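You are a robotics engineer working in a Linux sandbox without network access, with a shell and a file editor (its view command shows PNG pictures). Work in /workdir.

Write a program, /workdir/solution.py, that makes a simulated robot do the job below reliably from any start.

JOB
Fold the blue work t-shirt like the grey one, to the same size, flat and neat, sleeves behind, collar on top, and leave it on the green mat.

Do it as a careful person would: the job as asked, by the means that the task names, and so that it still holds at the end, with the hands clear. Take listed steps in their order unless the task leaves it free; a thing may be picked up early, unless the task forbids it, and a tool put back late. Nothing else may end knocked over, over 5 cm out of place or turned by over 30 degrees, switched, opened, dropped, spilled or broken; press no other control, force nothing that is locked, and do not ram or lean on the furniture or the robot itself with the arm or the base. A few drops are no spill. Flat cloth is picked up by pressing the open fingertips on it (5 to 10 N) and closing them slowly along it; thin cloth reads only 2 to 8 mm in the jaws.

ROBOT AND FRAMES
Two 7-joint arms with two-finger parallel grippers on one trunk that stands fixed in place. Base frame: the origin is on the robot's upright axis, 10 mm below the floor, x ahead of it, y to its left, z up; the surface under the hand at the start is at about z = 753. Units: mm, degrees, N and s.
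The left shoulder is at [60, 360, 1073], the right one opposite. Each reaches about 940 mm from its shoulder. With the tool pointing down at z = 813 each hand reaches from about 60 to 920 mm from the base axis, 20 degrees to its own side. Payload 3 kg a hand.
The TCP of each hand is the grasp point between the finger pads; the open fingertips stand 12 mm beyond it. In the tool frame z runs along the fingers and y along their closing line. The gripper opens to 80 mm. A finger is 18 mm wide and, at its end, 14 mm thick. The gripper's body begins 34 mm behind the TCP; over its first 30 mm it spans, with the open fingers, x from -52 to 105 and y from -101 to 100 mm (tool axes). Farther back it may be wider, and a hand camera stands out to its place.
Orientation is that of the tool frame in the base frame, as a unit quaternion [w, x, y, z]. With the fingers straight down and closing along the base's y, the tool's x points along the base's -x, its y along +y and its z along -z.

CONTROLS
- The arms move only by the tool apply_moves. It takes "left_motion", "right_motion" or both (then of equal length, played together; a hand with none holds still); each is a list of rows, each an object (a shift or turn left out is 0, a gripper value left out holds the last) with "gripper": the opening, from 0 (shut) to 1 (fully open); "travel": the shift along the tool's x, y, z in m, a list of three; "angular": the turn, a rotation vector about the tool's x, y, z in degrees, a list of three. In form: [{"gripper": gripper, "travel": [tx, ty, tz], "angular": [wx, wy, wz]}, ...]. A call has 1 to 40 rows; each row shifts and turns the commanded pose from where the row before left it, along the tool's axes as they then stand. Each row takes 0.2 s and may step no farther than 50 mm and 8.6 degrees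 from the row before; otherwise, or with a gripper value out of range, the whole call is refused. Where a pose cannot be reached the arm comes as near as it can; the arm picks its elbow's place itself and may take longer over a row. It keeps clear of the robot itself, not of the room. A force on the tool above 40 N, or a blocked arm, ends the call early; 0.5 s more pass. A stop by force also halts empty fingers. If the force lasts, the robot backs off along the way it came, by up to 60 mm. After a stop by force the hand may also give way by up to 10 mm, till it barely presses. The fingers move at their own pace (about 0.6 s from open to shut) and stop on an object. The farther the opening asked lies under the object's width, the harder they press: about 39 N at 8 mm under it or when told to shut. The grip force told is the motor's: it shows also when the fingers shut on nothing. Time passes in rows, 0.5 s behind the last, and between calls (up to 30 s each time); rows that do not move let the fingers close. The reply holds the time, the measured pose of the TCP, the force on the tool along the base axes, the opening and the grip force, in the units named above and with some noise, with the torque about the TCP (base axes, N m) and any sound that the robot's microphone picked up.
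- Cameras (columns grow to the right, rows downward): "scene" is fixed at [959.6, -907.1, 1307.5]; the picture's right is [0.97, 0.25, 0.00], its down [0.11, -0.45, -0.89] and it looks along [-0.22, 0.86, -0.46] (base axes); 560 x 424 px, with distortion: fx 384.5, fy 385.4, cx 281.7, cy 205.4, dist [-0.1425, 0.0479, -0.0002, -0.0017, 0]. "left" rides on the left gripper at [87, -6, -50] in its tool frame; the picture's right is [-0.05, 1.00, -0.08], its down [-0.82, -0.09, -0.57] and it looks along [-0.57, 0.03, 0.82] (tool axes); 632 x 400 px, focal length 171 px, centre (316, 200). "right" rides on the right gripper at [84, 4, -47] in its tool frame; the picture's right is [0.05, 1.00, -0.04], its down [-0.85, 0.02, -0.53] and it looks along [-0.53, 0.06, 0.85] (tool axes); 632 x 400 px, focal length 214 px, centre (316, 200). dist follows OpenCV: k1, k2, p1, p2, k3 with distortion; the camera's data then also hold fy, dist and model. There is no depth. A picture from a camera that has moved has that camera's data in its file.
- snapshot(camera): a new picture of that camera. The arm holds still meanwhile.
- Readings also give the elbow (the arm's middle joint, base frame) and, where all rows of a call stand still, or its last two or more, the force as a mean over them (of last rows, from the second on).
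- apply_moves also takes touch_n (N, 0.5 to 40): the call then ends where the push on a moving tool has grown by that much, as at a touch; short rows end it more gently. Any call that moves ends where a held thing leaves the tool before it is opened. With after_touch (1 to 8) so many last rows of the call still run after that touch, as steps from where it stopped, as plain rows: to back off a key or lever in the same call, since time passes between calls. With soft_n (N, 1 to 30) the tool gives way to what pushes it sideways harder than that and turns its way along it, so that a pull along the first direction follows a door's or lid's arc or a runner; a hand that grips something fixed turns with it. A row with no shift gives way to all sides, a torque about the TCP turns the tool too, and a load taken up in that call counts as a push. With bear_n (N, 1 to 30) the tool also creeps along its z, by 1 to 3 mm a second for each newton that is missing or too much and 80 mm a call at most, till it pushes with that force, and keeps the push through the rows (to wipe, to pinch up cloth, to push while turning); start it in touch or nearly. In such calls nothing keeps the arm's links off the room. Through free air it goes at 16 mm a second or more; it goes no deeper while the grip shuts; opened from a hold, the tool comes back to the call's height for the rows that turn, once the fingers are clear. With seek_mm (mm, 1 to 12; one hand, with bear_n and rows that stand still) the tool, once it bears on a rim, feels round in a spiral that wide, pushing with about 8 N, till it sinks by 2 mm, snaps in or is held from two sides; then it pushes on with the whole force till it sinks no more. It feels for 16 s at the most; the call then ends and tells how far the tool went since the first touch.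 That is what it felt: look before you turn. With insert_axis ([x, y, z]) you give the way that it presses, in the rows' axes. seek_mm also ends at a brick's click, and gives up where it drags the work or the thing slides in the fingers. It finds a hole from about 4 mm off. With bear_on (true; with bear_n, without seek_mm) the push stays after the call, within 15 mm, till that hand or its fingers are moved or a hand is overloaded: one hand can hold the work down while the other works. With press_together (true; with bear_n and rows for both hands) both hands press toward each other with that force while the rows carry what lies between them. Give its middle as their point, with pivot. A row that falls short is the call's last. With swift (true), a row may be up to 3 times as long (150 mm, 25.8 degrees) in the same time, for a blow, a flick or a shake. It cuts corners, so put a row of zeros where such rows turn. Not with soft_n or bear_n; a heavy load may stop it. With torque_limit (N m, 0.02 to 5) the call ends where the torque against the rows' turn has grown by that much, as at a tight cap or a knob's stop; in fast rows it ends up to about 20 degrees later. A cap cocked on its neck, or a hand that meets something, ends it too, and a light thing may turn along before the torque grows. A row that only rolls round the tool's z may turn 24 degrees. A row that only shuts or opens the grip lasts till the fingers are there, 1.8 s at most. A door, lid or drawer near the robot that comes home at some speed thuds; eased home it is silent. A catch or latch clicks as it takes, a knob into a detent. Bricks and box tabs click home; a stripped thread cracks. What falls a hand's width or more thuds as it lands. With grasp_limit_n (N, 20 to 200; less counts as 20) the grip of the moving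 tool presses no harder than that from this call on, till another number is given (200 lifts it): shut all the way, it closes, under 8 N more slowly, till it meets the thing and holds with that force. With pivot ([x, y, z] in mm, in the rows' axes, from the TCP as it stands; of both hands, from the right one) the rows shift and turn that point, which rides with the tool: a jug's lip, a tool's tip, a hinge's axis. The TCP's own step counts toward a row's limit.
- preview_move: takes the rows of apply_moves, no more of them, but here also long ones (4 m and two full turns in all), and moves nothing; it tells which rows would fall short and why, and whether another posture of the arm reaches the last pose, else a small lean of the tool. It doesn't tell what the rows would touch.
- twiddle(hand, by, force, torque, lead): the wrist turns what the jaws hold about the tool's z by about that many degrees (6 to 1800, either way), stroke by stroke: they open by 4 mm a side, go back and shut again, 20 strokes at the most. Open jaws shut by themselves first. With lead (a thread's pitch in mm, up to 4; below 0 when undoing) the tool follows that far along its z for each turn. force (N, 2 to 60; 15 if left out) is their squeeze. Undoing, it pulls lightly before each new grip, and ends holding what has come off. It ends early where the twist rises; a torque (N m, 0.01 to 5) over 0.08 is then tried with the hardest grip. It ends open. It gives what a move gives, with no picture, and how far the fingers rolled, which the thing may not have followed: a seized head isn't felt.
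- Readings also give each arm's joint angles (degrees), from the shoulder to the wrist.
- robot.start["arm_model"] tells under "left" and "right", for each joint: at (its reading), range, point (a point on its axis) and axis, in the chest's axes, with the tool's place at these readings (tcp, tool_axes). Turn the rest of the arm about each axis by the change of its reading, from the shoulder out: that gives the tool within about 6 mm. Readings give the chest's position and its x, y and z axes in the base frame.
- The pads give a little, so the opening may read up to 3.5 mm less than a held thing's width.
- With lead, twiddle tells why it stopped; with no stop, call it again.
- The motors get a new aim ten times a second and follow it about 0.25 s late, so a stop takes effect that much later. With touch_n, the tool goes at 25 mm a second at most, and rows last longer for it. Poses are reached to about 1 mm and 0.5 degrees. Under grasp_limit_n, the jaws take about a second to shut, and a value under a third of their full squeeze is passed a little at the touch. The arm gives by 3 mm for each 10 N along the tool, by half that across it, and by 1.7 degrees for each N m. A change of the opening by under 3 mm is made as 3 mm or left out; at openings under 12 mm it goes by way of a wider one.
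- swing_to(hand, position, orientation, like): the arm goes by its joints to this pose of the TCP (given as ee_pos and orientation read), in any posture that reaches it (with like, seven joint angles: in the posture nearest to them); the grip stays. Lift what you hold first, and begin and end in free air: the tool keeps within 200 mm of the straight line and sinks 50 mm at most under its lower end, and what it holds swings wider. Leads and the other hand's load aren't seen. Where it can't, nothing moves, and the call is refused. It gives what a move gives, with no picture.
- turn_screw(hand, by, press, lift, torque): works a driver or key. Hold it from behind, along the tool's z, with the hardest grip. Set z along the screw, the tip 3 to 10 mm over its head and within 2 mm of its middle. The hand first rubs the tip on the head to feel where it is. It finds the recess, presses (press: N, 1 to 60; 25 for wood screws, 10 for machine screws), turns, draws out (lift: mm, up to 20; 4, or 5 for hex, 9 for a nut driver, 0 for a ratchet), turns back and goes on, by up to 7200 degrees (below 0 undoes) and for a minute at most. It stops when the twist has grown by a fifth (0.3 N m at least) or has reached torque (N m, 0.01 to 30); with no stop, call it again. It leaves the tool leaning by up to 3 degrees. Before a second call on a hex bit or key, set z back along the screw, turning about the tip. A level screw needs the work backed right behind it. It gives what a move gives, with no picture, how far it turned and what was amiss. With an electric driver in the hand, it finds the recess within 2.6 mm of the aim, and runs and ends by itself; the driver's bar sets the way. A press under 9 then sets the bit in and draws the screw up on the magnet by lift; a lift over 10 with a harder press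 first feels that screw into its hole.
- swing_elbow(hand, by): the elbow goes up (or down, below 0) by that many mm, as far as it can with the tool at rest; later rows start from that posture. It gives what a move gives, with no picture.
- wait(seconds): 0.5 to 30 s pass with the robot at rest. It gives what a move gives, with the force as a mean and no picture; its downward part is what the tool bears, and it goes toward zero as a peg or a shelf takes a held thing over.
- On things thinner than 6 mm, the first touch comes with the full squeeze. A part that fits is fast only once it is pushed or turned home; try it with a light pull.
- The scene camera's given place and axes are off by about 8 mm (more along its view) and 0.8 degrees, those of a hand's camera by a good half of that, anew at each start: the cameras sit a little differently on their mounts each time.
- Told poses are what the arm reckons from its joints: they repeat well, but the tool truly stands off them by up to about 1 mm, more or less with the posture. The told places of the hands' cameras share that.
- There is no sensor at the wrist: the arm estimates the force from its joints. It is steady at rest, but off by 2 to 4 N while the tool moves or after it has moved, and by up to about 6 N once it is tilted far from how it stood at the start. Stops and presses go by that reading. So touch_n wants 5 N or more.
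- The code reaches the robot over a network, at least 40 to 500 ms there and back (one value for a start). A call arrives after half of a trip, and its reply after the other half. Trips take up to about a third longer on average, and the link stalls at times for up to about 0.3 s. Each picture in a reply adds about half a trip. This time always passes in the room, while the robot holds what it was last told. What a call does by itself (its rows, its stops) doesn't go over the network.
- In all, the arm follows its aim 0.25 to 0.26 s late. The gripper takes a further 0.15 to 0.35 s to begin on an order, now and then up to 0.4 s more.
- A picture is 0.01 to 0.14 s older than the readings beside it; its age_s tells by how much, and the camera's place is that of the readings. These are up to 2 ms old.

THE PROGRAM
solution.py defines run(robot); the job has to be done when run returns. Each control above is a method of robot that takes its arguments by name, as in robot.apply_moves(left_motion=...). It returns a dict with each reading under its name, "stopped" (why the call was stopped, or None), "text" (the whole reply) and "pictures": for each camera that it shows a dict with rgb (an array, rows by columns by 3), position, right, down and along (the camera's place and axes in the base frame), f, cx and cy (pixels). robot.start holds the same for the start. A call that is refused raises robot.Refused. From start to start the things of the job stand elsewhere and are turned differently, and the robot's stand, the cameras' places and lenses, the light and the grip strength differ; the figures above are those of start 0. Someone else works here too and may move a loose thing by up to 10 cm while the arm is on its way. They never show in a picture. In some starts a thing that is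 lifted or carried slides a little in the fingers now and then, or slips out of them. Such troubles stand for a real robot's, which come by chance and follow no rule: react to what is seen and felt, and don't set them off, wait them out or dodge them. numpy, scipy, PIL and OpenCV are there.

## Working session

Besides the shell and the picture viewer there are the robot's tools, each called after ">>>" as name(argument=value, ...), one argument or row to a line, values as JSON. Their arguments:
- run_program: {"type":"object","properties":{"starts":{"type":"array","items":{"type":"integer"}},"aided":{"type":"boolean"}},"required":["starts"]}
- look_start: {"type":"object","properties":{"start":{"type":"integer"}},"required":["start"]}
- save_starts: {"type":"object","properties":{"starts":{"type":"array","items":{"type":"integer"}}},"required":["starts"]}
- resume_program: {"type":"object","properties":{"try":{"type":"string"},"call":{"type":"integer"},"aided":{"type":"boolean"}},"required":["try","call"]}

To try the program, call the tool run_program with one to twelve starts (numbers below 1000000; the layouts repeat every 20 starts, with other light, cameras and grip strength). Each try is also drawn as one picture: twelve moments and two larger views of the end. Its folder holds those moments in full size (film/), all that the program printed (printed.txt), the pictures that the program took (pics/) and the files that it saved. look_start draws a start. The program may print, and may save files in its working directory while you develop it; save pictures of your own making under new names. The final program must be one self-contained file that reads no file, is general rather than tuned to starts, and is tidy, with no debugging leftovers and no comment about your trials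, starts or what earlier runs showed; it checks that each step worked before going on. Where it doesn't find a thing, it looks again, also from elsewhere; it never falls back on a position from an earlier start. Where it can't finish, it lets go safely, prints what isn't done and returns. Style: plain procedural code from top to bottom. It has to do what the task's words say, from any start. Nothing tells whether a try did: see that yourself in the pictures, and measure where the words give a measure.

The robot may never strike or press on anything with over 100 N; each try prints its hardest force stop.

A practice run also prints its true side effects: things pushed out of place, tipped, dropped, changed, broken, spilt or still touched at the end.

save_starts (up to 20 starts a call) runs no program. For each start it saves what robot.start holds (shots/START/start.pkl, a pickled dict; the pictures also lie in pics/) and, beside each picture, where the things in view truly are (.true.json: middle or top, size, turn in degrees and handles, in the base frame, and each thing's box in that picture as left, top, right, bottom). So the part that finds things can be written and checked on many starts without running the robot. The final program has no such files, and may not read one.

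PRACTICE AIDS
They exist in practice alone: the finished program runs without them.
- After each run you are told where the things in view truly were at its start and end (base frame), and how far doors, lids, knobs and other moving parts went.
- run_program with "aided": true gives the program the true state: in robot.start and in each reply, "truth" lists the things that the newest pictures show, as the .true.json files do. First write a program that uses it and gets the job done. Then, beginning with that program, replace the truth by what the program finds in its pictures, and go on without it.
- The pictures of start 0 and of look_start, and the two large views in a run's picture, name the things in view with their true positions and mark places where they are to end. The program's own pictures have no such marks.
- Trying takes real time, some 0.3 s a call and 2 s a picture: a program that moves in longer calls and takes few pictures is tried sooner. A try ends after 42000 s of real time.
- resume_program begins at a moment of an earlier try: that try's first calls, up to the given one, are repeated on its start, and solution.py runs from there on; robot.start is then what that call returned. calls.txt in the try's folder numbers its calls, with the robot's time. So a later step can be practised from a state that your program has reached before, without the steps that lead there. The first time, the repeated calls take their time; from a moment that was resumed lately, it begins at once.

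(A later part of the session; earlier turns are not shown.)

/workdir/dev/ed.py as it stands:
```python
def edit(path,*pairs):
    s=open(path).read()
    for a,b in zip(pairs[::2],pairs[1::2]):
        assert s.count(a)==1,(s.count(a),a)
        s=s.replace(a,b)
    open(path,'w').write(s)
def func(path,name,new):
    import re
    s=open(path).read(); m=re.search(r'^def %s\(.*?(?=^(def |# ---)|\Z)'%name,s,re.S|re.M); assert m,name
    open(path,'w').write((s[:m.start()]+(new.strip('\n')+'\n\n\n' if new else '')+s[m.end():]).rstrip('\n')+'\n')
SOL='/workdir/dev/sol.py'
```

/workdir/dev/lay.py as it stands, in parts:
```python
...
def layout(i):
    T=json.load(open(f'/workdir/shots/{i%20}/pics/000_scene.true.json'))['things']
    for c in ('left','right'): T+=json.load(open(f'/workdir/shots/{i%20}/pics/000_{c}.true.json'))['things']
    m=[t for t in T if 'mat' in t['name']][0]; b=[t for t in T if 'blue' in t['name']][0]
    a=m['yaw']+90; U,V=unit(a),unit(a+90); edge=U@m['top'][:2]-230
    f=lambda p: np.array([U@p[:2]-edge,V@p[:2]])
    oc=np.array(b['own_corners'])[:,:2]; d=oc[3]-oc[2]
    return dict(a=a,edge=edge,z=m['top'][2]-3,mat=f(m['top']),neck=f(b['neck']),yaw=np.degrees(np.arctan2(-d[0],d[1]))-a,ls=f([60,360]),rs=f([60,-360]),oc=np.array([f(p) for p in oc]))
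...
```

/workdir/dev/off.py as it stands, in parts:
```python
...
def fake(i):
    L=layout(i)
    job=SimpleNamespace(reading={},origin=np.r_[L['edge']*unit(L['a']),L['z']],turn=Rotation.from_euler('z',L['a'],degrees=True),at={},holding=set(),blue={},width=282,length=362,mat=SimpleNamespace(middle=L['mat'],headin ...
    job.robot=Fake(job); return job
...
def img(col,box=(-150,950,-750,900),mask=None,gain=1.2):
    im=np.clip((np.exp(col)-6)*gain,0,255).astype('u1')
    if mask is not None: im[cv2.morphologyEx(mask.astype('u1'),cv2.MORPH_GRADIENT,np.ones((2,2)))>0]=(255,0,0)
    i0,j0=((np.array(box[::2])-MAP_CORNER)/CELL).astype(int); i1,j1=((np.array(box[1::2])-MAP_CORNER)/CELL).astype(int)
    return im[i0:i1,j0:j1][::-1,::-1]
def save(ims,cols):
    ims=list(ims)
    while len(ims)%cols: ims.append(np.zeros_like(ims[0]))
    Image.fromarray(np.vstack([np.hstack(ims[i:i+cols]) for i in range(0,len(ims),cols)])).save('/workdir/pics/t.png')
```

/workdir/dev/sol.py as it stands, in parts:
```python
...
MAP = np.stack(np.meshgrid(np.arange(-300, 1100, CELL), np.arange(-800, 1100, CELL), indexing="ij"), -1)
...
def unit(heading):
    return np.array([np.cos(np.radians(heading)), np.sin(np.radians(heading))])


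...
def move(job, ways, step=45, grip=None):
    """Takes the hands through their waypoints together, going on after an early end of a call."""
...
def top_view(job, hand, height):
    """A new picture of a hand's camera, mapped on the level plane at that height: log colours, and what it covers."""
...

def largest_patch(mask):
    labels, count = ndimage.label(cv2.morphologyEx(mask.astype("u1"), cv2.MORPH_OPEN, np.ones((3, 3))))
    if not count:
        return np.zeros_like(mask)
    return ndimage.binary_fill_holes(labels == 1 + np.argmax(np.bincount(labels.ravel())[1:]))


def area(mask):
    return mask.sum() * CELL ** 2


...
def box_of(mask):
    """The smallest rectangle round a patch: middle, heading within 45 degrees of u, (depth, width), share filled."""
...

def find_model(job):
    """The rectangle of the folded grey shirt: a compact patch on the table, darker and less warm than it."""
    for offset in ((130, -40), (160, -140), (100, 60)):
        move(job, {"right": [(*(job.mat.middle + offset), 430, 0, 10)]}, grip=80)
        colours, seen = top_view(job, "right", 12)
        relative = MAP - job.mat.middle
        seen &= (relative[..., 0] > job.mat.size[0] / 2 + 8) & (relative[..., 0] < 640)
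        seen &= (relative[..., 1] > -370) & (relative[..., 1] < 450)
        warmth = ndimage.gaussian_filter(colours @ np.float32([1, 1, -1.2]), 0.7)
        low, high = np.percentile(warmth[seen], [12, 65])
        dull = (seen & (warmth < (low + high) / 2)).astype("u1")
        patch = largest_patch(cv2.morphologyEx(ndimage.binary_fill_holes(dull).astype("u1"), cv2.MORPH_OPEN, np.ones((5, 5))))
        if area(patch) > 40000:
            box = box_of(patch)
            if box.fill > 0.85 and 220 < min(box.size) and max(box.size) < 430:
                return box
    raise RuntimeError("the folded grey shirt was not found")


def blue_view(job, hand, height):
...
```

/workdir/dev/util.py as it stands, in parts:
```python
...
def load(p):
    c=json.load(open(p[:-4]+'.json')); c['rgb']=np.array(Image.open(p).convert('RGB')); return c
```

```bash
cd /workdir && for f in dev/ed.py dev/off.py dev/mkdry.py dev/kin.py dev/lay.py dev/show.sh dev/hmap.py; do echo "=== $f"; cat $f; done; ls runs
```

```text
=== dev/ed.py
def edit(path,*pairs):
    s=open(path).read()
    for a,b in zip(pairs[::2],pairs[1::2]):
        assert s.count(a)==1,(s.count(a),a)
        s=s.replace(a,b)
    open(path,'w').write(s)
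def func(path,name,new):
    import re
    s=open(path).read(); m=re.search(r'^def %s\(.*?(?=^(def |# ---)|\Z)'%name,s,re.S|re.M); assert m,name
    open(path,'w').write((s[:m.start()]+(new.strip('\n')+'\n\n\n' if new else '')+s[m.end():]).rstrip('\n')+'\n')
SOL='/workdir/dev/sol.py'
=== dev/off.py
import sys,glob; sys.path.insert(0,'/workdir/dev')
import sol
from sol import *
from util import load
from lay import layout
from PIL import Image
class Fake:
    """serves saved pictures as snapshots"""
    def __init__(s,job): s.job=job; s.q={h:[] for h in HANDS}
    def snapshot(s,camera):
        f=s.q[camera].pop(0); c=load(f)
        st=load(f[:f.rindex('/')]+'/000_%s.png'%camera)
        A0=np.array([st['right'],st['down'],st['along']]).T; A=np.array([c['right'],c['down'],c['along']]).T
        R=Rotation.from_matrix(A@A0.T)*FINGERS_DOWN
        s.job.reading[camera+'_orientation']=np.roll(R.as_quat(),1); s.job.reading[camera+'_ee_pos']=c['position']-R.apply([85,0,-48])
        return {'pictures':{camera:c}}
def fake(i):
    L=layout(i)
    job=SimpleNamespace(reading={},origin=np.r_[L['edge']*unit(L['a']),L['z']],turn=Rotation.from_euler('z',L['a'],degrees=True),at={},holding=set(),blue={},width=282,length=362,mat=SimpleNamespace(middle=L['mat'],heading=0,size=np.array([430,440.])))
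    job.robot=Fake(job); return job
def nomove(job,ways,*a,**k):
    for h in ways: job.at[h]=waypoint(ways[h][-1])
sol.move=nomove
def img(col,box=(-150,950,-750,900),mask=None,gain=1.2):
    im=np.clip((np.exp(col)-6)*gain,0,255).astype('u1')
    if mask is not None: im[cv2.morphologyEx(mask.astype('u1'),cv2.MORPH_GRADIENT,np.ones((2,2)))>0]=(255,0,0)
    i0,j0=((np.array(box[::2])-MAP_CORNER)/CELL).astype(int); i1,j1=((np.array(box[1::2])-MAP_CORNER)/CELL).astype(int)
    return im[i0:i1,j0:j1][::-1,::-1]
def save(ims,cols):
    ims=list(ims)
    while len(ims)%cols: ims.append(np.zeros_like(ims[0]))
    Image.fromarray(np.vstack([np.hstack(ims[i:i+cols]) for i in range(0,len(ims),cols)])).save('/workdir/pics/t.png')
=== dev/mkdry.py
import re
s=open('/workdir/dev/sol.py').read(); k=open('/workdir/dev/kin.py').read()
s+='\n\n'+k[k.index('POLY='):k.index('# --- main')]+'''
def run(robot):
    global play
    job=start_job(robot); notes=[]; play0=play
    def play(job,rows,**o):
        play0(job,rows,**o)
        notes.extend(l[:170] for l in job.reading['text'].split('\\n') if not l.startswith(('left_','right_','chest','t:','stops so')) and 'joints allow' not in l and 'as was asked' not in l)
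    find_table(job); g=find_model(job); job.width,job.length=sorted(g.size)
    mask=look(job,{"left": (300, 400, 0), "right": (300, -220, 0)}); sh=fit_shirt(mask)
    B=lambda p: np.round(job.turn.apply([*p,0])+job.origin).tolist()
    print('mat',B(job.mat.middle),job.mat.middle.round(),job.mat.size.round(),'grey',g.size.round(),round(g.fill,2),'neck',B(sh.neck),'%.1f %.3f %.2f'%(sh.heading,sh.scale,sh.match))
    def rep(n,always=0):
        if notes: print(n,notes[:2],len(notes),*[np.int_(job.reading[h+'_joint angles']).tolist() for h in HANDS])
        notes.clear()
    def mv(job,ways):
        try: move(job,{h:[(*p[:2],max(p[2],75),*p[3:]) for p in w] for h,w in ways.items()})
        except RuntimeError as e: notes.insert(0,'FAILED')
    dry(job,sh,mv,rep)
'''
open('/workdir/solution.py','w').write(s)
=== dev/kin.py
import sys; sys.path.insert(0,'/workdir/dev')
import numpy as np, sol, arm
from sol import *
from lay import layout
class K:
    def __init__(s): s.q={h:np.array(arm.M[h]['at'],float) for h in HANDS}; s.reset()
    def reset(s): s.err=0;s.gap=999;s.j6=999;s.lim=999
    def read(s):
        r={'stopped':None}
        for h in HANDS:
            x,X,_,_=arm.fk(h,s.q[h]); r[h+'_ee_pos']=x; r[h+'_orientation']=np.roll(Rotation.from_matrix(X).as_quat(),1); r[h+'_width']=5
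        return r
def kmove(job,ways,step=45,grip=None):
    k=job.robot
    for pts in fine_path(job,ways,45):
        for h in pts:
            p,R=pose_of(job,h,pts[h]); k.q[h],e=arm.ik(h,k.q[h],job.turn.apply(p)+job.origin,job.turn*R); k.err=max(k.err,e); k.j6=min(k.j6,k.q[h][5])
            lo,hi=np.array(arm.M[h]['range']).T; k.lim=min(k.lim,np.minimum(k.q[h]-lo,hi-k.q[h]).min())
        k.gap=min(k.gap,arm.gap(k.q['left'],k.q['right']))
        job.at.update(pts)
    job.reading=k.read()
sol.move=kmove
POLY=[(3,0),(-19,77),(-2,93),(39,208),(151,375),(283,293),(263,245),(338,242),(392,327),(516,249),(375,-247),(263,-245),(283,-293),(151,-375),(39,-208),(-2,-93),(-19,-77)]
def mask_of(sh):
    m=np.zeros(MAP.shape[:2],'u1'); P=(on_shirt(sh,*np.array(POLY,float).T)-MAP_CORNER)/CELL
    cv2.fillPoly(m,[np.int32(P[:,::-1].round())],1); return m>0
def dry(job,sh,move,rep):
    down=lambda hs,z: move(job,{h:[(*job.at[h][:2],z,*job.at[h][3:])] for h in hs})
    lk=lambda pl: move(job,{h:[(*p[:2],490,p[2],-15)] for h,p in pl.items()})
    hv=lambda pts: move(job,{h:[(*p[:2],HOVER,*p[2:])] for h,p in pts.items()})
    middle=np.array([300,400])
    for k in range(4):
        lk({"left": (300, max(middle[1], 260), 0), "right": (300, -220, 0)}); rep('look')
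        mask=mask_of(sh); P=side_pinches(job,mask,sh)
        if P: break
        hand,g,turn,goal=plan_drag(job,mask,sh); grasp=np.array(g[:2])
        hv({hand:g}); down([hand],16); move(job,{hand:[(*goal,24,g[2]+turn)]}); down([hand],94)
        sh.neck=goal+turned(sh.neck-grasp,turn); sh.heading+=turn; middle=MAP[mask].mean(0)+goal-grasp
        m2=mask_of(sh); rep('drag %s p%d %s h%d G%s oh%.2f'%(hand[0],g[3],np.int_(goal),sh.heading,np.int_(shoulder_pinch(job,sh)),np.mean(MAP[m2][:,0]<0)),1)
    hv(P); down(HANDS,16)
    rep('take p%d y%d d%d'%(P['right'][3],P['left'][2]-sh.heading-121,length(job.at['left'][:2]-shoulder(job,'left')[:2])),1)
    for w in spread_path(job): move(job,w); rep('spread')
    L=lane_middle(job); down(['left'],94); lk({'left':(280,L+220,-90)}); hv({'left':(360,L+260,-92)}); down(['left'],16)
    o=np.array([0,job.at['right'][1]])
    move(job,taut_pair(o,0,590,[(100,300),(115, 255), (260, 120), (370, 45), (440, 26)],[(100,260),(115, 205), (260, 85), (370, 45), (430, 24)])); down(HANDS,94); rep('A')
    lane={"left": (260, L + 150,-90), "right": (260, L - 210,90)}
    lk(lane); hv({'left':(215,L+275,-90),'right':(180,L-315,90)}); down(HANDS,16); rep('Bp d%d'%length(job.at['right'][:2]-shoulder(job,'right')[:2]))
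    move(job,taut_pair(np.array([445,L-315]),0,590,[(-55,260),(-190,120),(-295,26)],[(-40,205),(-150,80),(-255,24)])); down(HANDS,94); rep('B')
    lk(lane); middle=np.array([295,L-5]); 
    move(job, {"left": [(middle[0] + 50, middle[1] + 200, 300, -130)], "right": [(middle[0] - 100, middle[1] - 200, 300,40)]})
    move(job,close_pair([(*middle,HOVER,0,splay_for(job,0),0)],74)); down(HANDS,18); rep('Hp')
    for n,w in enumerate(halving_path(job,middle,0,77,368)):
        for i in range(len(w['left'])): move(job,{h:[w[h][i]] for h in HANDS}); rep('H%d%d'%(n,i))
    down(HANDS,106); move(job,{h:[job.at[h]+waypoint(o)] for h,o in {"left": (60, 220, 150, 40), "right": (60, -60, 150, -40)}.items()}); rep('out')
# --- main
if __name__=='__main__':
  for i in (map(int,sys.argv[1:]) if sys.argv[1:] else range(20)):
    L=layout(i); k=K()
    job=SimpleNamespace(robot=k,reading=k.read(),origin=np.r_[L['edge']*unit(L['a']),L['z']],turn=Rotation.from_euler('z',L['a'],degrees=True),at={},holding=set(),width=280,length=368,mat=SimpleNamespace(middle=L['mat'],heading=0,size=np.array([430,440.])))
    note_places(job); out=[]
    def rep(n,always=0):
        bad=k.err>3 or k.gap<12 or k.lim<2
        if bad or always: out.append(n+(' [e%d g%d l%d]'%(k.err,k.gap,k.lim) if bad else ''))
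        k.reset()
    dry(job,SimpleNamespace(neck=L['neck'],heading=L['yaw'],scale=1),kmove,rep)
    print(i,'; '.join(out))
=== dev/lay.py
import sys,json; sys.path.insert(0,'/workdir/dev')
import numpy as np
def unit(a): return np.array([np.cos(np.radians(a)),np.sin(np.radians(a))])
def layout(i):
    T=json.load(open(f'/workdir/shots/{i%20}/pics/000_scene.true.json'))['things']
    for c in ('left','right'): T+=json.load(open(f'/workdir/shots/{i%20}/pics/000_{c}.true.json'))['things']
    m=[t for t in T if 'mat' in t['name']][0]; b=[t for t in T if 'blue' in t['name']][0]
    a=m['yaw']+90; U,V=unit(a),unit(a+90); edge=U@m['top'][:2]-230
    f=lambda p: np.array([U@p[:2]-edge,V@p[:2]])
    oc=np.array(b['own_corners'])[:,:2]; d=oc[3]-oc[2]
    return dict(a=a,edge=edge,z=m['top'][2]-3,mat=f(m['top']),neck=f(b['neck']),yaw=np.degrees(np.arctan2(-d[0],d[1]))-a,ls=f([60,360]),rs=f([60,-360]),oc=np.array([f(p) for p in oc]))
if __name__=='__main__':
    from arm import M
    m=M['left']; print(np.round(np.array(m['point'])-m['tcp']))
    for i in range(20):
        L=layout(i); p=L['neck']-225*unit(L['yaw'])-295*unit(L['yaw']+90)
        print(i,*[(k,np.round(L[k]).astype(int).tolist()) for k in ('a','edge','mat','neck','yaw','ls','rs')],'sleeve',int(np.linalg.norm(p-L['rs'])))
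=== dev/show.sh
# usage: show.sh RUN N_raw N_top z [box]
cd /workdir
fs=$(ls runs/$1/pics/*.png | tail -$(($2+$3)))
python3 dev/tops.py $4 ${5:-230,850,-520,450} 1.3 2 $(echo "$fs" | tail -$3); cp pics/t.png pics/t2.png
if [ $2 -gt 0 ]; then python3 dev/mont.py 4 373 $(echo "$fs" | head -$2)
python3 -c "
from PIL import Image
a,b=Image.open('pics/t.png'),Image.open('pics/t2.png')
c=Image.new('RGB',(max(a.width,b.width),a.height+b.height)); c.paste(a,(0,0)); c.paste(b,(0,a.height)); c.save('pics/t.png')"; fi
=== dev/hmap.py
import sys; sys.path.insert(0,'/workdir/dev')
from util import *
def hmap(cams,z0,box,s=1.5):
    zs=np.arange(-6,75,2.); cost=[]
    for z in zs:
        ims=[np.log(top(c,z0+z,s,box).astype('f4').sum(2)+20) for c in cams]
        ims=[cv2.GaussianBlur(a,(0,0),0.8)-cv2.GaussianBlur(a,(0,0),5) for a in ims]
        ims=np.array([a/np.sqrt(cv2.GaussianBlur(a*a,(0,0),4)+1e-4) for a in ims])
        cost.append(cv2.GaussianBlur(ims.var(0),(0,0),5))
    k=np.argmin(cost,0); H=cv2.medianBlur(zs[k].astype('f4'),5)
    x0,x1,y0,y1=box
    X,Y=np.meshgrid(np.arange(x1,x0,-s),np.arange(y1,y0,-s),indexing='ij')
    u,v,ok=project(cams[0],np.stack([X,Y,z0+cv2.GaussianBlur(H,(0,0),5)],-1))
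    return H,cv2.remap(cams[0]['rgb'],u.astype('f4'),v.astype('f4'),cv2.INTER_LINEAR)
if __name__=='__main__':
    z0=float(sys.argv[1]); cx,cy=map(float,sys.argv[2].split(',')); box=(cx-240,cx+240,cy-240,cy+240); fs=sys.argv[3:]; rows=[]
    for i in range(0,len(fs),5):
        H,im=hmap([load(f) for f in fs[i:i+5]],z0,box)
        col=cv2.applyColorMap(np.clip(H*4,0,255).astype('u1'),cv2.COLORMAP_JET)[...,::-1]
        col=cv2.resize(col,None,fx=1.5,fy=1.5); im=cv2.resize(im,None,fx=1.5,fy=1.5)
        for a in range(20,470,30):
            for b in range(20,470,30): cv2.putText(col,'%d'%H[int(a/1.5),int(b/1.5)],(b-7,a+4),0,0.35,(0,0,0))
        rows.append(np.hstack([grid(np.clip(im*1.4,0,255).astype('u1'),1,box),col]))
    Image.fromarray(np.vstack(rows)).save('/workdir/pics/t.png')
002_start1
003_start1
004_start1
004_start10
005_start1
006_start1
007_start1
008_start1
009_start1
010_start1
011_start1
012_start1
013_start1
014_start1
015_start1
016_start1
017_start1
018_start1
019_start1
020_start1
021_start1
022_start0
022_start1
022_start2
022_start3
022_start4
022_start5
022_start6
022_start7
022_start8
022_start9
023_start10
023_start15
023_start19
023_start3
023_start8
```

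```bash
cd /workdir && ls runs/023_start8/pics runs/023_start19/pics runs/023_start3/pics runs/022_start0/pics | grep -v json; cat runs/023_start8/calls.txt | cut -c1-150; cat dev/util.py dev/arm.py dev/lib1.py
```

```text
runs/022_start0/pics:
000_left.png
000_right.png
000_scene.png
002_left.png
003_right.png
006_right.png

runs/023_start19/pics:
000_left.png
000_right.png
000_scene.png
003_right.png
011_right.png
013_right.png
016_right.png
018_right.png

runs/023_start3/pics:
000_left.png
000_right.png
000_scene.png
003_right.png
010_right.png
013_right.png
015_left.png
016_right.png

runs/023_start8/pics:
000_left.png
000_right.png
000_scene.png
003_right.png
010_right.png
013_right.png
015_right.png
017_right.png
1 2.6 s apply_moves
2 3.5 s apply_moves
3 3.7 s snapshot
4 7.2 s apply_moves
5 11.4 s apply_moves
6 13.1 s apply_moves
7 16.4 s apply_moves
8 16.6 s snapshot
9 18.3 s apply_moves
10 18.5 s snapshot
11 20.0 s apply_moves
12 20.2 s snapshot
13 22.1 s apply_moves
14 22.3 s snapshot
import numpy as np, cv2, pickle, json
from PIL import Image
def project(cam,P):
    d=P-np.asarray(cam['position'])
    z=d@np.asarray(cam['along']); zz=np.maximum(z,1e-3)
    x=d@np.asarray(cam['right'])/zz; y=d@np.asarray(cam['down'])/zz
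    ok=z>10
    if cam.get('dist') is not None:
        k1,k2,p1,p2,k3=cam['dist']; r=x*x+y*y
        ok&=r<1.6
        s=1+k1*r+k2*r*r+k3*r**3
        x,y=x*s+2*p1*x*y+p2*(r+2*x*x), y*s+p1*(r+2*y*y)+2*p2*x*y
    return cam['cx']+cam['f']*x, cam['cy']+cam.get('fy',cam['f'])*y, ok
X0,X1,Y0,Y1=100,1400,-700,1100
def top(cam,z,s=2.0,box=None):
    x0,x1,y0,y1=box or (X0,X1,Y0,Y1)
    xs=np.arange(x1,x0,-s); ys=np.arange(y1,y0,-s)
    X,Y=np.meshgrid(xs,ys,indexing='ij')
    u,v,ok=project(cam,np.stack([X,Y,np.full_like(X,z)],-1))
    u[~ok]=-10
    return cv2.remap(cam['rgb'],u.astype('f4'),v.astype('f4'),cv2.INTER_LINEAR)
def grid(im,s=2.0,box=None):
    x0,x1,y0,y1=box or (X0,X1,Y0,Y1)
    im=im.copy()
    for x in range(int(np.ceil(x0/100))*100,int(x1),100):
        for y in range(int(np.ceil(y0/100))*100,int(y1),100):
            cv2.drawMarker(im,(int((y1-y)/s),int((x1-x)/s)),(255,0,0),cv2.MARKER_CROSS,5)
        cv2.putText(im,str(x),(0,int((x1-x)/s)+4),0,0.4,(255,255,0))
    for y in range(int(np.ceil(y0/100))*100,int(y1),100):
        cv2.putText(im,str(y),(int((y1-y)/s)-12,12),0,0.4,(255,255,0))
    return im
def load(p):
    c=json.load(open(p[:-4]+'.json')); c['rgb']=np.array(Image.open(p).convert('RGB')); return c
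import numpy as np, pickle
from scipy.spatial.transform import Rotation as Rot
M=pickle.load(open('/workdir/shots/0/start.pkl','rb'))['arm_model']
C=np.array([0,0,1073.])
def rod(a,t):
    K=np.array([[0,-a[2],a[1]],[a[2],0,-a[0]],[-a[1],a[0],0]]); return np.eye(3)+np.sin(t)*K+(1-np.cos(t))*K@K
def fk(h,q):
    m=M[h]; R=np.eye(3); t=np.zeros(3); P=[];A=[]
    for i in range(7):
        p=np.array(m['point'][i]); a=np.array(m['axis'][i]); a/=np.linalg.norm(a)
        P.append(R@p+t+C); A.append(R@a)
        Ri=rod(a,np.radians(q[i]-m['at'][i])); t=t+R@(p-Ri@p); R=R@Ri
    return R@m['tcp']+t+C, R@np.array(m['tool_axes']).T, np.array(P),np.array(A)
def ik(h,q,p,R,it=30):
    q=np.array(q,float); lo,hi=np.array(M[h]['range']).T; R=R.as_matrix()
    for k in range(it):
        x,X,P,A=fk(h,q)
        e=np.r_[(p-x)/1000,0.3*Rot.from_matrix(R@X.T).as_rotvec()]
        if np.linalg.norm(e)<2e-4 and k>1: break
        J=np.vstack([np.cross(A,x-P).T/1000,0.3*A.T])
        dq=np.degrees(J.T@np.linalg.solve(J@J.T+1e-4*np.eye(6),e))
        if k<2:
            n=np.linalg.svd(J)[2][-1]; x_=(q-(lo+hi)/2)/((hi-lo)/2); dq=dq-n*np.clip(n@(8*x_*np.array([.3,0,1,0,.5,0,0])+20*x_**7),-3,3)
        q=np.clip(q+dq*min(1,10/np.abs(dq).max()),lo,hi)
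    return q,np.linalg.norm(e)*1000
def spheres(h,q):
    x,X,P,A=fk(h,q); s=[]
    def seg(a,b,r,n=6): s.extend([np.r_[a+(b-a)*k,r] for k in np.linspace(0,1,n)])
    seg(P[1],P[2],70); seg(P[3],P[4],62,9); seg(P[4],P[6]-X[:,2]*107,55,3); seg(x-X[:,2]*250,x-X[:,2]*90,48)
    seg(x-X[:,2]*65-X[:,1]*75,x-X[:,2]*65+X[:,1]*75,33); seg(x-X[:,2]*90,x-X[:,2]*55+X[:,0]*88,22,4)
    return np.array(s)
def gap(ql,qr):
    a,b=spheres('left',ql),spheres('right',qr)
    return (np.linalg.norm(a[:,None,:3]-b[None,:,:3],axis=2)-a[:,None,3]-b[None,:,3]).min()
class Sim:
    def __init__(s): s.q={h:np.array(M[h]['at'],float) for h in M}
    def go(s,ways,say=True):
        out=[]
        for i in range(len(next(iter(ways.values())))):
            cur={h:fk(h,s.q[h])[:2] for h in ways}
            n=max(max(int(np.linalg.norm(ways[h][i][0]-cur[h][0])/40),int(np.degrees((Rot.from_matrix(cur[h][1]).inv()*ways[h][i][1]).magnitude())/8))+1 for h in ways)
            err=0;g=999;j6=999
            for k in range(1,n+1):
                for h in ways:
                    p,R=cur[h][0],Rot.from_matrix(cur[h][1]); q,Q=ways[h][i]
                    s.q[h],e=ik(h,s.q[h],p+(np.asarray(q)-p)*k/n,R*Rot.from_rotvec((R.inv()*Q).as_rotvec()*k/n)); err=max(err,e); j6=min(j6,s.q[h][5])
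                g=min(g,gap(s.q['left'],s.q['right']))
            out.append((err,g,j6))
            if say: print('err %.0f gap %.0f j6 %.0f'%(err,g,j6),*[s.q[h].round().astype(int) for h in M])
        return out
import time
import numpy as np, cv2
from scipy.spatial.transform import Rotation as Rot
HANDS=('left','right')
S={}
def note(r):
    S['r']=r
    return r
def pose(h):
    r=S['r']; q=r[h+'_orientation']
    return np.array(r[h+'_ee_pos'],float), Rot.from_quat([q[1],q[2],q[3],q[0]])
DOWN=Rot.from_matrix(np.diag([-1.,1,-1]))
def tool(yaw=0,lean=0,toward=0):
    t=np.radians(toward)
    return Rot.from_rotvec(np.radians(lean)*np.array([np.sin(t),-np.cos(t),0]))*Rot.from_euler('z',yaw,degrees=True)*DOWN
def rows_of(h,poses,grip=None):
    p,R=pose(h); rows=[]
    for i,(q,Q) in enumerate(poses):
        row={'travel':(R.inv().apply(np.asarray(q,float)-p)/1000).tolist(),'angular':(R.inv()*Q).as_rotvec(degrees=True).tolist()}
        if grip is not None: row['gripper']=float(grip[i] if np.ndim(grip) else grip)
        rows.append(row); p,R=np.asarray(q,float),Q
    return rows
def go(robot,ways,step=40,turn=8,grip={},**kw):
    cur={h:pose(h) for h in ways}; out={h:[] for h in ways}
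    for i in range(len(next(iter(ways.values())))):
        n=1
        for h in ways:
            q,Q=ways[h][i]; p,R=cur[h]
            n=max(n,int(np.ceil(np.linalg.norm(np.asarray(q)-p)/step)),int(np.ceil(np.degrees((R.inv()*Q).magnitude())/turn)))
        for h in ways:
            q,Q=ways[h][i]; p,R=cur[h]; q=np.asarray(q,float); w=(R.inv()*Q).as_rotvec()
            out[h]+=[(p+(q-p)*k/n,R*Rot.from_rotvec(w*k/n)) for k in range(1,n+1)]
            cur[h]=(q,Q)
    N=len(out[h])
    for a in range(0,N,40):
        t=time.time()
        r=note(robot.apply_moves(**{h+'_motion':rows_of(h,out[h][a:a+40],grip.get(h)) for h in ways},**kw))
        log('go %.1fs'%(time.time()-t),ways)
        if r['stopped']: break
    return r
def snap(robot,cam,say=False):
    r=robot.snapshot(camera=cam)
    tr=r.get('truth')
    if say: print('snap',cam,[(np.int_(x['own_corners']).tolist(),np.int_(x['neck']).tolist(),x['top_z'],x['lies_open']) for x in (tr or []) if 'blue' in x['name']])
    return r['pictures'][cam]
def unit(a): return np.array([np.cos(np.radians(a)),np.sin(np.radians(a))])
def P3(p,z): return np.array([p[0],p[1],z],float)
def at(fr,s,w): return fr[0]-s*unit(fr[1])+w*unit(fr[1]+90)
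def truth(r,name='blue'): return [x for x in r['truth'] if name in x['name']][0]
def view(robot,hs=HANDS,x=560):
    go(robot,{h:[((x,250 if h=='left' else -250,1230),tool(0,-25))] for h in hs},step=49,turn=8.5)
    for h in hs: snap(robot,h,h==hs[0])
def release(robot,hs,op=30,up=60):
    t=time.time()
    r=note(robot.apply_moves(**{h+'_motion':[{'gripper':op/80}]+[{'travel':[0,0,-up/3000]}]*3 for h in hs}))
    log('release %.1fs'%(time.time()-t),hs)
def log(tag,hs=HANDS):
    r=S['r']
    print(tag,'t=%.1f'%r['t'],*['%s%s F%s w%.1f g%.0f'%(h[0],np.round(r[h+'_ee_pos']).astype(int).tolist(),np.round(r[h+'_wrist_force']).astype(int).tolist(),r[h+'_width'],r[h+'_finger_force']) for h in hs],*[l for l in r['text'].split('\n') if not l.startswith(('left_','right_','chest','t:','stops so')) and 'joints allow' not in l])
def pinch(robot,g,zt,op=60,force=8,dz=19):
    if not isinstance(dz,dict): dz={h:dz for h in g}
    go(robot,{h:[(P3(p,zt+dz[h]+12),R),(P3(p,zt+dz[h]),R)] for h,(p,R) in g.items()},step=45,turn=8.5,grip={h:op/80 for h in g})
    t=time.time()
    for k in range(4):
        r=note(robot.apply_moves(**{h+'_motion':[{'gripper':op/80}]*4 for h in g},bear_n=force)); log('bear',g)
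        if all(5<r[h+'_wrist_force'][2]<13 for h in g): break
    rows=[{'gripper':x/80} for x in np.linspace(op,18,4)[1:]]+[{'gripper':0}]
    for k in range(3):
        r=note(robot.apply_moves(**{h+'_motion':rows for h in g},bear_n=force,grasp_limit_n=100))
        log('pinch %.1fs'%(time.time()-t),g)
        if not r['stopped']: break
        rows=[x for x in rows if x['gripper']*80<max(r[h+'_width'] for h in g)-4] or rows[-1:]
    return r
def survey(robot,c,zt,h='right'):
    for dx,dy in ((0,0),(-70,0),(0,-80),(70,0),(0,80)):
        go(robot,{h:[((c[0]+40+dx,c[1]+dy,zt+300),tool(0,-25))]},step=49,turn=8.5,grip={h:1})
        snap(robot,h,dy>0)
```

```bash
cd /workdir && cat > dev/t_model.py <<'E'
from off import *
import json
for i in range(20):
    L=layout(i)
    T=[]
    for c in ('scene','left','right'): T+=json.load(open(f'/workdir/shots/{i}/pics/000_{c}.true.json'))['things']
    g=[t for t in T if 'grey' in t['name']][0]
    if i==0: print(g); print(set(t['name'] for t in T))
    U,V=unit(L['a']),unit(L['a']+90); f=lambda p: np.array([U@p[:2]-L['edge'],V@p[:2]])
    p=g.get('middle',g.get('top'))
    print(i,np.round(f(p)-L['mat']),g.get('size'),round(g.get('yaw',0)-L['a'],1))
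E
cd dev && python3 t_model.py
```

```text
Traceback (most recent call last):
  File "/workdir/dev/t_model.py", line 7, in <module>
    g=[t for t in T if 'grey' in t['name']][0]
      ~~~~~~~~~~~~~~~~~~~~~~~~~~~~~~~~~~~~~^^^
IndexError: list index out of range
```

```bash
cd /workdir && python3 -c "
import json
for c in ('scene',):
    for t in json.load(open(f'shots/0/pics/000_{c}.true.json'))['things']: print(t)
"
```

```text
{'name': 'green mat', 'top': [629.0, -207.0, 753.0], 'size': [440.0, 430.0], 'yaw': -80.0}
{'name': 'blue work t-shirt', 'centre': [614.0, 451.0, 753.0], 'corners': [[651.0, 827.0, 752.0], [315.0, 633.0, 760.0], [783.0, 77.0, 752.0], [866.0, 264.0, 751.0]], 'top_z': 767.0, 'own_corners': [[423.0, 731.0, 752.0], [751.0, 367.0, 758.0], [799.0, 99.0, 751.0], [674.0, 812.0, 751.0]], 'lies_open': 0.75, 'neck': [866.0, 478.0, 752.0], 'box': [228, 137, 356, 216]}
```

```bash
cd /workdir && python3 -c "
import json
for i in (0,1):
  for c in ('scene','left','right'):
    j=json.load(open(f'shots/{i}/pics/000_{c}.true.json')); print(j.keys(),[t['name'] for t in j['things']])
"
cat > dev/t_model.py <<'E'
from off import *
ims=[]
for run,f in (('023_start8','013'),('023_start19','013'),('023_start3','013')):
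    i=int(run.split('start')[1]); job=fake(i); job.robot.q['right']=[f'/workdir/runs/{run}/pics/{f}_right.png']
    col,seen=top_view(job,'right',12); v=job.mat.middle[1]
    ims.append(cv2.resize(img(col,(400,950,v-400,v+400),gain=1.4),None,fx=2,fy=2,interpolation=cv2.INTER_CUBIC)[:550,:796])
save(ims,2)
E
cd dev; python3 t_model.py
```

```text
dict_keys(['time_s', 'things']) ['green mat', 'blue work t-shirt']
dict_keys(['time_s', 'things']) ['green mat', 'blue work t-shirt']
dict_keys(['time_s', 'things']) ['green mat', 'blue work t-shirt']
dict_keys(['time_s', 'things']) ['green mat', 'blue work t-shirt']
dict_keys(['time_s', 'things']) ['green mat', 'blue work t-shirt']
dict_keys(['time_s', 'things']) ['green mat', 'blue work t-shirt']
```

View /workdir/pics/t.png

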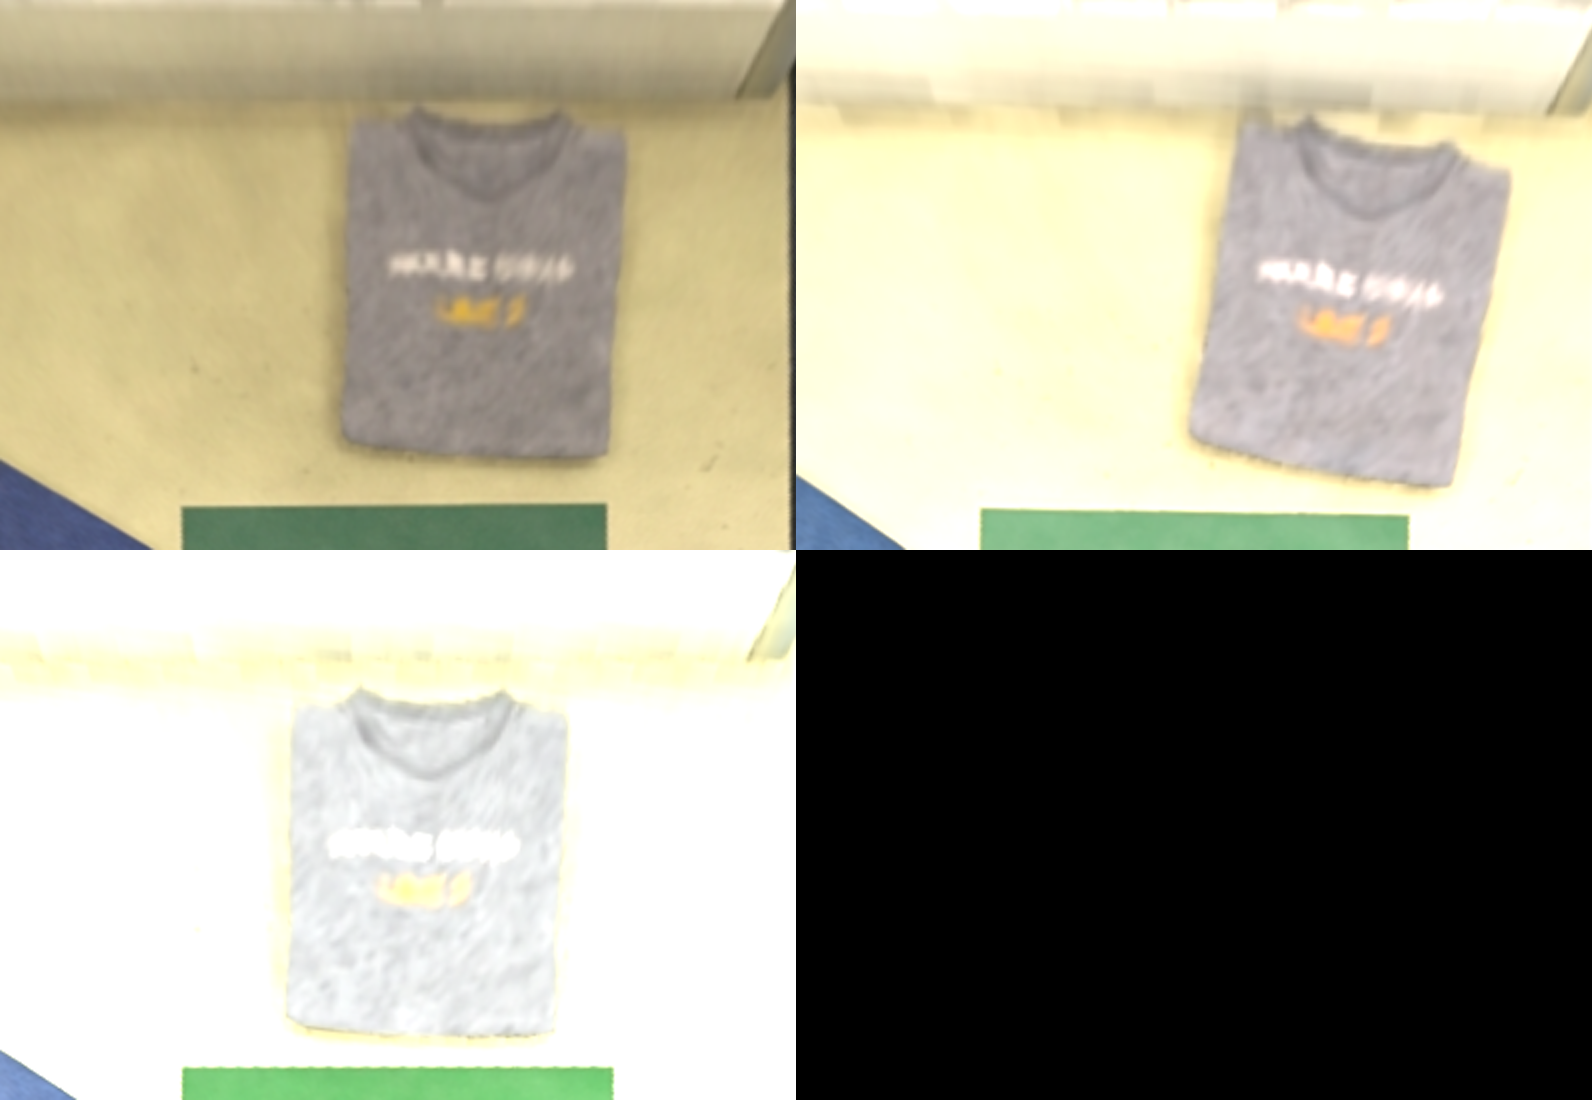

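```bash
cd /workdir && grep -rl "372" --include=*.txt --include=*.true.json . | head; grep -rh "grey" --include=*.txt --include=*.json . | cut -c1-700 | head -3; ls runs/019_start1 start0 start0/pics
```

```text
./shots/13/pics/000_scene.true.json
./shots/13/pics/000_right.true.json
./shots/13/pics/000_left.true.json
./shots/14/pics/000_scene.true.json
./shots/14/pics/000_right.true.json
./shots/14/pics/000_left.true.json
./shots/4/pics/000_scene.true.json
./shots/4/pics/000_right.true.json
./shots/4/pics/000_left.true.json
{"time_s": 0.0, "things": [{"name": "green mat", "top": [481.0, -194.0, 747.0], "size": [440.0, 430.0], "yaw": -89.0}, {"name": "blue work t-shirt", "centre": [592.0, 483.0, 747.0], "corners": [[702.0, 844.0, 746.0], [334.0, 719.0, 754.0], [686.0, 83.0, 746.0], [803.0, 250.0, 745.0]], "top_z": 761.0, "own_corners": [[459.0, 795.0, 746.0], [711.0, 374.0, 752.0], [706.0, 101.0, 745.0], [721.0, 825.0, 745.0]], "lies_open": 0.75, "neck": [845.0, 460.0, 745.0], "box": [143, 103, 309, 175]}, {"name": "folded grey t-shirt", "centre": [913.0, -200.0, 753.0], "size": [286.0, 372.0, 20.0], "yaw": -93.0, "tilt": 0, "foot_top_z": [744.0, 763.0], "box": [340, 170, 514, 249]}]}
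{"time_s": 0.0, "things": [{"name": "green mat", "top": [481.0, -194.0, 747.0], "size": [440.0, 430.0], "yaw": -89.0}, {"name": "blue work t-shirt", "centre": [592.0, 483.0, 747.0], "corners": [[702.0, 844.0, 746.0], [334.0, 719.0, 754.0], [686.0, 83.0, 746.0], [803.0, 250.0, 745.0]], "top_z": 761.0, "own_corners": [[459.0, 795.0, 746.0], [711.0, 374.0, 752.0], [706.0, 101.0, 745.0], [721.0, 825.0, 745.0]], "lies_open": 0.75, "neck": [845.0, 460.0, 745.0], "box": [428, 0, 632, 227]}, {"name": "folded grey t-shirt", "centre": [913.0, -200.0, 753.0], "size": [286.0, 372.0, 20.0], "yaw": -93.0, "tilt": 0, "foot_top_z": [744.0, 763.0], "box": [224, 171, 354, 281]}]}
{"time_s": 0.0, "things": [{"name": "green mat", "top": [481.0, -194.0, 747.0], "size": [440.0, 430.0], "yaw": -89.0}, {"name": "blue work t-shirt", "centre": [592.0, 483.0, 747.0], "corners": [[702.0, 844.0, 746.0], [334.0, 719.0, 754.0], [686.0, 83.0, 746.0], [803.0, 250.0, 745.0]], "top_z": 761.0, "own_corners": [[459.0, 795.0, 746.0], [711.0, 374.0, 752.0], [706.0, 101.0, 745.0], [721.0, 825.0, 745.0]], "lies_open": 0.75, "neck": [845.0, 460.0, 745.0], "box": [216, 119, 578, 308]}, {"name": "folded grey t-shirt", "centre": [913.0, -200.0, 753.0], "size": [286.0, 372.0, 20.0], "yaw": -93.0, "tilt": 0, "foot_top_z": [744.0, 763.0], "box": [68, 253, 194, 329]}]}
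runs/019_start1:
calls.txt
film
film.png
pics
printed.txt
solution.py

start0:
pics

start0/pics:
000_left.json
000_left.png
000_right.json
000_right.png
000_scene.json
000_scene.png
```

```bash
cd /workdir && cat > dev/t_model.py <<'E'
from off import *
import json
for i in range(20):
    L=layout(i)
    T=[]
    for c in ('scene','left','right'): T+=json.load(open(f'/workdir/shots/{i}/pics/000_{c}.true.json'))['things']
    g=[t for t in T if 'grey' in t['name']]
    if not g: continue
    g=g[0]
    U,V=unit(L['a']),unit(L['a']+90); f=lambda p: np.array([U@p[:2]-L['edge'],V@p[:2]])
    print(i,np.round(f(g['centre'])-L['mat']),g.get('size'),round(g.get('yaw',0)+90-L['a'],1))
E
cd dev && python3 t_model.py
```

```text
4 [442. -68.] [286.0, 372.0, 20.0] -3.0
14 [432. -14.] [286.0, 372.0, 20.0] -4.0
```

```bash
cd /workdir && cat > dev/t_model.py <<'E'
from off import *
ims=[]
for run in sorted(glob.glob('/workdir/runs/023*')):
    fs=sorted(glob.glob(run+'/pics/*right.png'))
    i=int(run.split('start')[1]); job=fake(i); job.robot.q['right']=[fs[3]]
    colours,seen=top_view(job,'right',12); v=job.mat.middle[1]
    relative = MAP - job.mat.middle
    seen &= (relative[..., 0] > job.mat.size[0] / 2 + 8) & (relative[..., 0] < 640)
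    seen &= (relative[..., 1] > -370) & (relative[..., 1] < 450)
    warmth = ndimage.gaussian_filter(colours @ np.float32([1, 1, -1.2]), 0.7)
    print(i,np.percentile(warmth[seen],[2,5,12,20,30,40,50,65,80]).round(2))
    j=int((v+250+800)/2); print(warmth[555:590:2,j].round(2))
    j=int((v-50+800)/2); print(warmth[555:590:2,j].round(2))
E
cd dev; python3 t_model.py
```

```text
10 [3.07 3.78 3.85 3.88 3.95 4.11 4.25 4.3  4.32]
[4.25 4.23 4.2  4.17 4.14 4.11 4.07 4.04 4.   3.98 3.96 3.96 3.96 3.97
 4.   4.02 4.03 4.05]
[3.8  3.87 3.95 4.02 4.06 4.08 4.07 4.05 4.   3.94 3.88 3.86 3.86 3.87
 3.89 3.9  3.92 3.95]
15 [3.97 4.02 4.05 4.08 4.21 4.33 4.45 4.48 4.5 ]
[4.38 4.36 4.35 4.33 4.31 4.28 4.24 4.22 4.22 4.22 4.23 4.24 4.24 4.25
 4.26 4.28 4.29 4.29]
[4.04 4.12 4.21 4.26 4.28 4.26 4.22 4.16 4.13 4.11 4.11 4.11 4.12 4.13
 4.16 4.18 4.2  4.21]
19 [3.93 3.97 4.01 4.04 4.32 4.53 4.63 4.65 4.68]
[4.6  4.59 4.57 4.56 4.54 4.53 4.5  4.47 4.44 4.42 4.42 4.41 4.41 4.4
 4.4  4.41 4.42 4.43]
[4.01 4.03 4.07 4.12 4.17 4.2  4.22 4.22 4.22 4.22 4.21 4.21 4.23 4.24
 4.25 4.27 4.29 4.31]
3 [4.08 4.11 4.13 4.16 4.47 4.64 4.69 4.74 4.77]
[4.7  4.69 4.68 4.66 4.65 4.63 4.59 4.54 4.52 4.51 4.51 4.51 4.51 4.51
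 4.52 4.54 4.55 4.57]
[4.67 4.66 4.66 4.65 4.63 4.6  4.55 4.5  4.46 4.44 4.43 4.42 4.43 4.43
 4.43 4.44 4.45 4.47]
8 [3.77 3.82 3.84 3.87 4.13 4.33 4.42 4.44 4.46]
[4.41 4.39 4.38 4.37 4.36 4.35 4.34 4.32 4.29 4.25 4.21 4.19 4.18 4.17
 4.17 4.17 4.18 4.2 ]
[3.79 3.77 3.76 3.79 3.88 4.01 4.14 4.21 4.21 4.16 4.09 4.03 4.01 4.
 4.   4.01 4.02 4.04]
```

```bash
cd /workdir/dev && python3 - <<'E'
from ed import *
func(SOL,'find_model','''
def find_model(job):
    """The rectangle of the folded grey shirt: a compact patch on the table, darker and less warm than it."""
    for offset in ((130, -40), (160, -140), (100, 60)):
        move(job, {"right": [(*(job.mat.middle + offset), 430, 0, 10)]}, grip=80)
        colours, seen = top_view(job, "right", 8)
        ahead, aside = np.moveaxis(MAP - job.mat.middle, -1, 0)
        seen &= (ahead > job.mat.size[0] / 2 + 8) & (ahead < 640) & (aside > -370) & (aside < 450)
        warmth = ndimage.gaussian_filter(colours @ np.float32([1, 1, -1.2]), 0.7)
        warmth -= np.percentile(warmth[:, seen.any(0)], 75, axis=1, keepdims=True)
        deepest = np.percentile(warmth[seen], 12)
        for share in (0.5, 0.6, 0.7):
            patch = largest_patch(ndimage.binary_fill_holes(seen & (warmth < share * deepest)), 5)
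            if area(patch) > 40000:
                box = box_of(patch)
                if box.fill > 0.88 and 220 < min(box.size) and max(box.size) < 430:
                    return box
    raise RuntimeError("the folded grey shirt was not found")
''')
edit(SOL,'def largest_patch(mask):','def largest_patch(mask, grain=3):','cv2.MORPH_OPEN, np.ones((3, 3))))','cv2.MORPH_OPEN, np.ones((grain, grain))))')
E
cat > t_model.py <<'E'
from off import *
b0=sol.box_of
def bo(m):
    b=b0(m); print('   ',b.size.round(),round(b.fill,2),end=''); return b
sol.box_of=bo
for run in sorted(glob.glob('/workdir/runs/023*')):
    fs=sorted(glob.glob(run+'/pics/*right.png')); i=int(run.split('start')[1])
    for f in fs[3:6 if i in (8,19) else 4]:
        job=fake(i); job.robot.q['right']=[f]*3
        try: find_model(job)
        except RuntimeError as e: print(e)
        print(' ',i)
for run in sorted(glob.glob('/workdir/runs/022*')):
        i=int(run.split('start')[1]);job=fake(i); job.robot.q['right']=[run+'/pics/006_right.png']*3
        try: find_model(job)
        except RuntimeError as e: print(e)
        print(' ',i)
E
python3 t_model.py
```

```text
    [360. 287.] 0.93  10
    [352. 284.] 0.94  15
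    [355. 284.] 0.93  19
    [353. 284.] 0.93  19
    [353. 285.] 0.94  19
    [351. 286.] 0.94  3
    [355. 283.] 0.93  8
    [354. 283.] 0.94  8
    [356. 283.] 0.94  8
    [357. 286.] 0.93  0
    [351. 285.] 0.93  1
    [359. 291.] 0.94  2
    [353. 286.] 0.94  3Traceback (most recent call last):
  File "/workdir/dev/t_model.py", line 15, in <module>
    try: find_model(job)
         ~~~~~~~~~~^^^^^
  File "/workdir/dev/sol.py", line 345, in find_model
    colours, seen = top_view(job, "right", 8)
                    ~~~~~~~~^^^^^^^^^^^^^^^^^
  File "/workdir/dev/sol.py", line 246, in top_view
    camera = job.robot.snapshot(camera=hand)["pictures"][hand]
             ~~~~~~~~~~~~~~~~~~^^^^^^^^^^^^^
  File "/workdir/dev/off.py", line 11, in snapshot
    f=s.q[camera].pop(0); c=load(f)
                            ~~~~^^^
  File "/workdir/dev/util.py", line 33, in load
    c=json.load(open(p[:-4]+'.json')); c['rgb']=np.array(Image.open(p).convert('RGB')); return c
                ~~~~^^^^^^^^^^^^^^^^
FileNotFoundError: [Errno 2] No such file or directory: '/workdir/runs/022_start4/pics/006_right.json'
```

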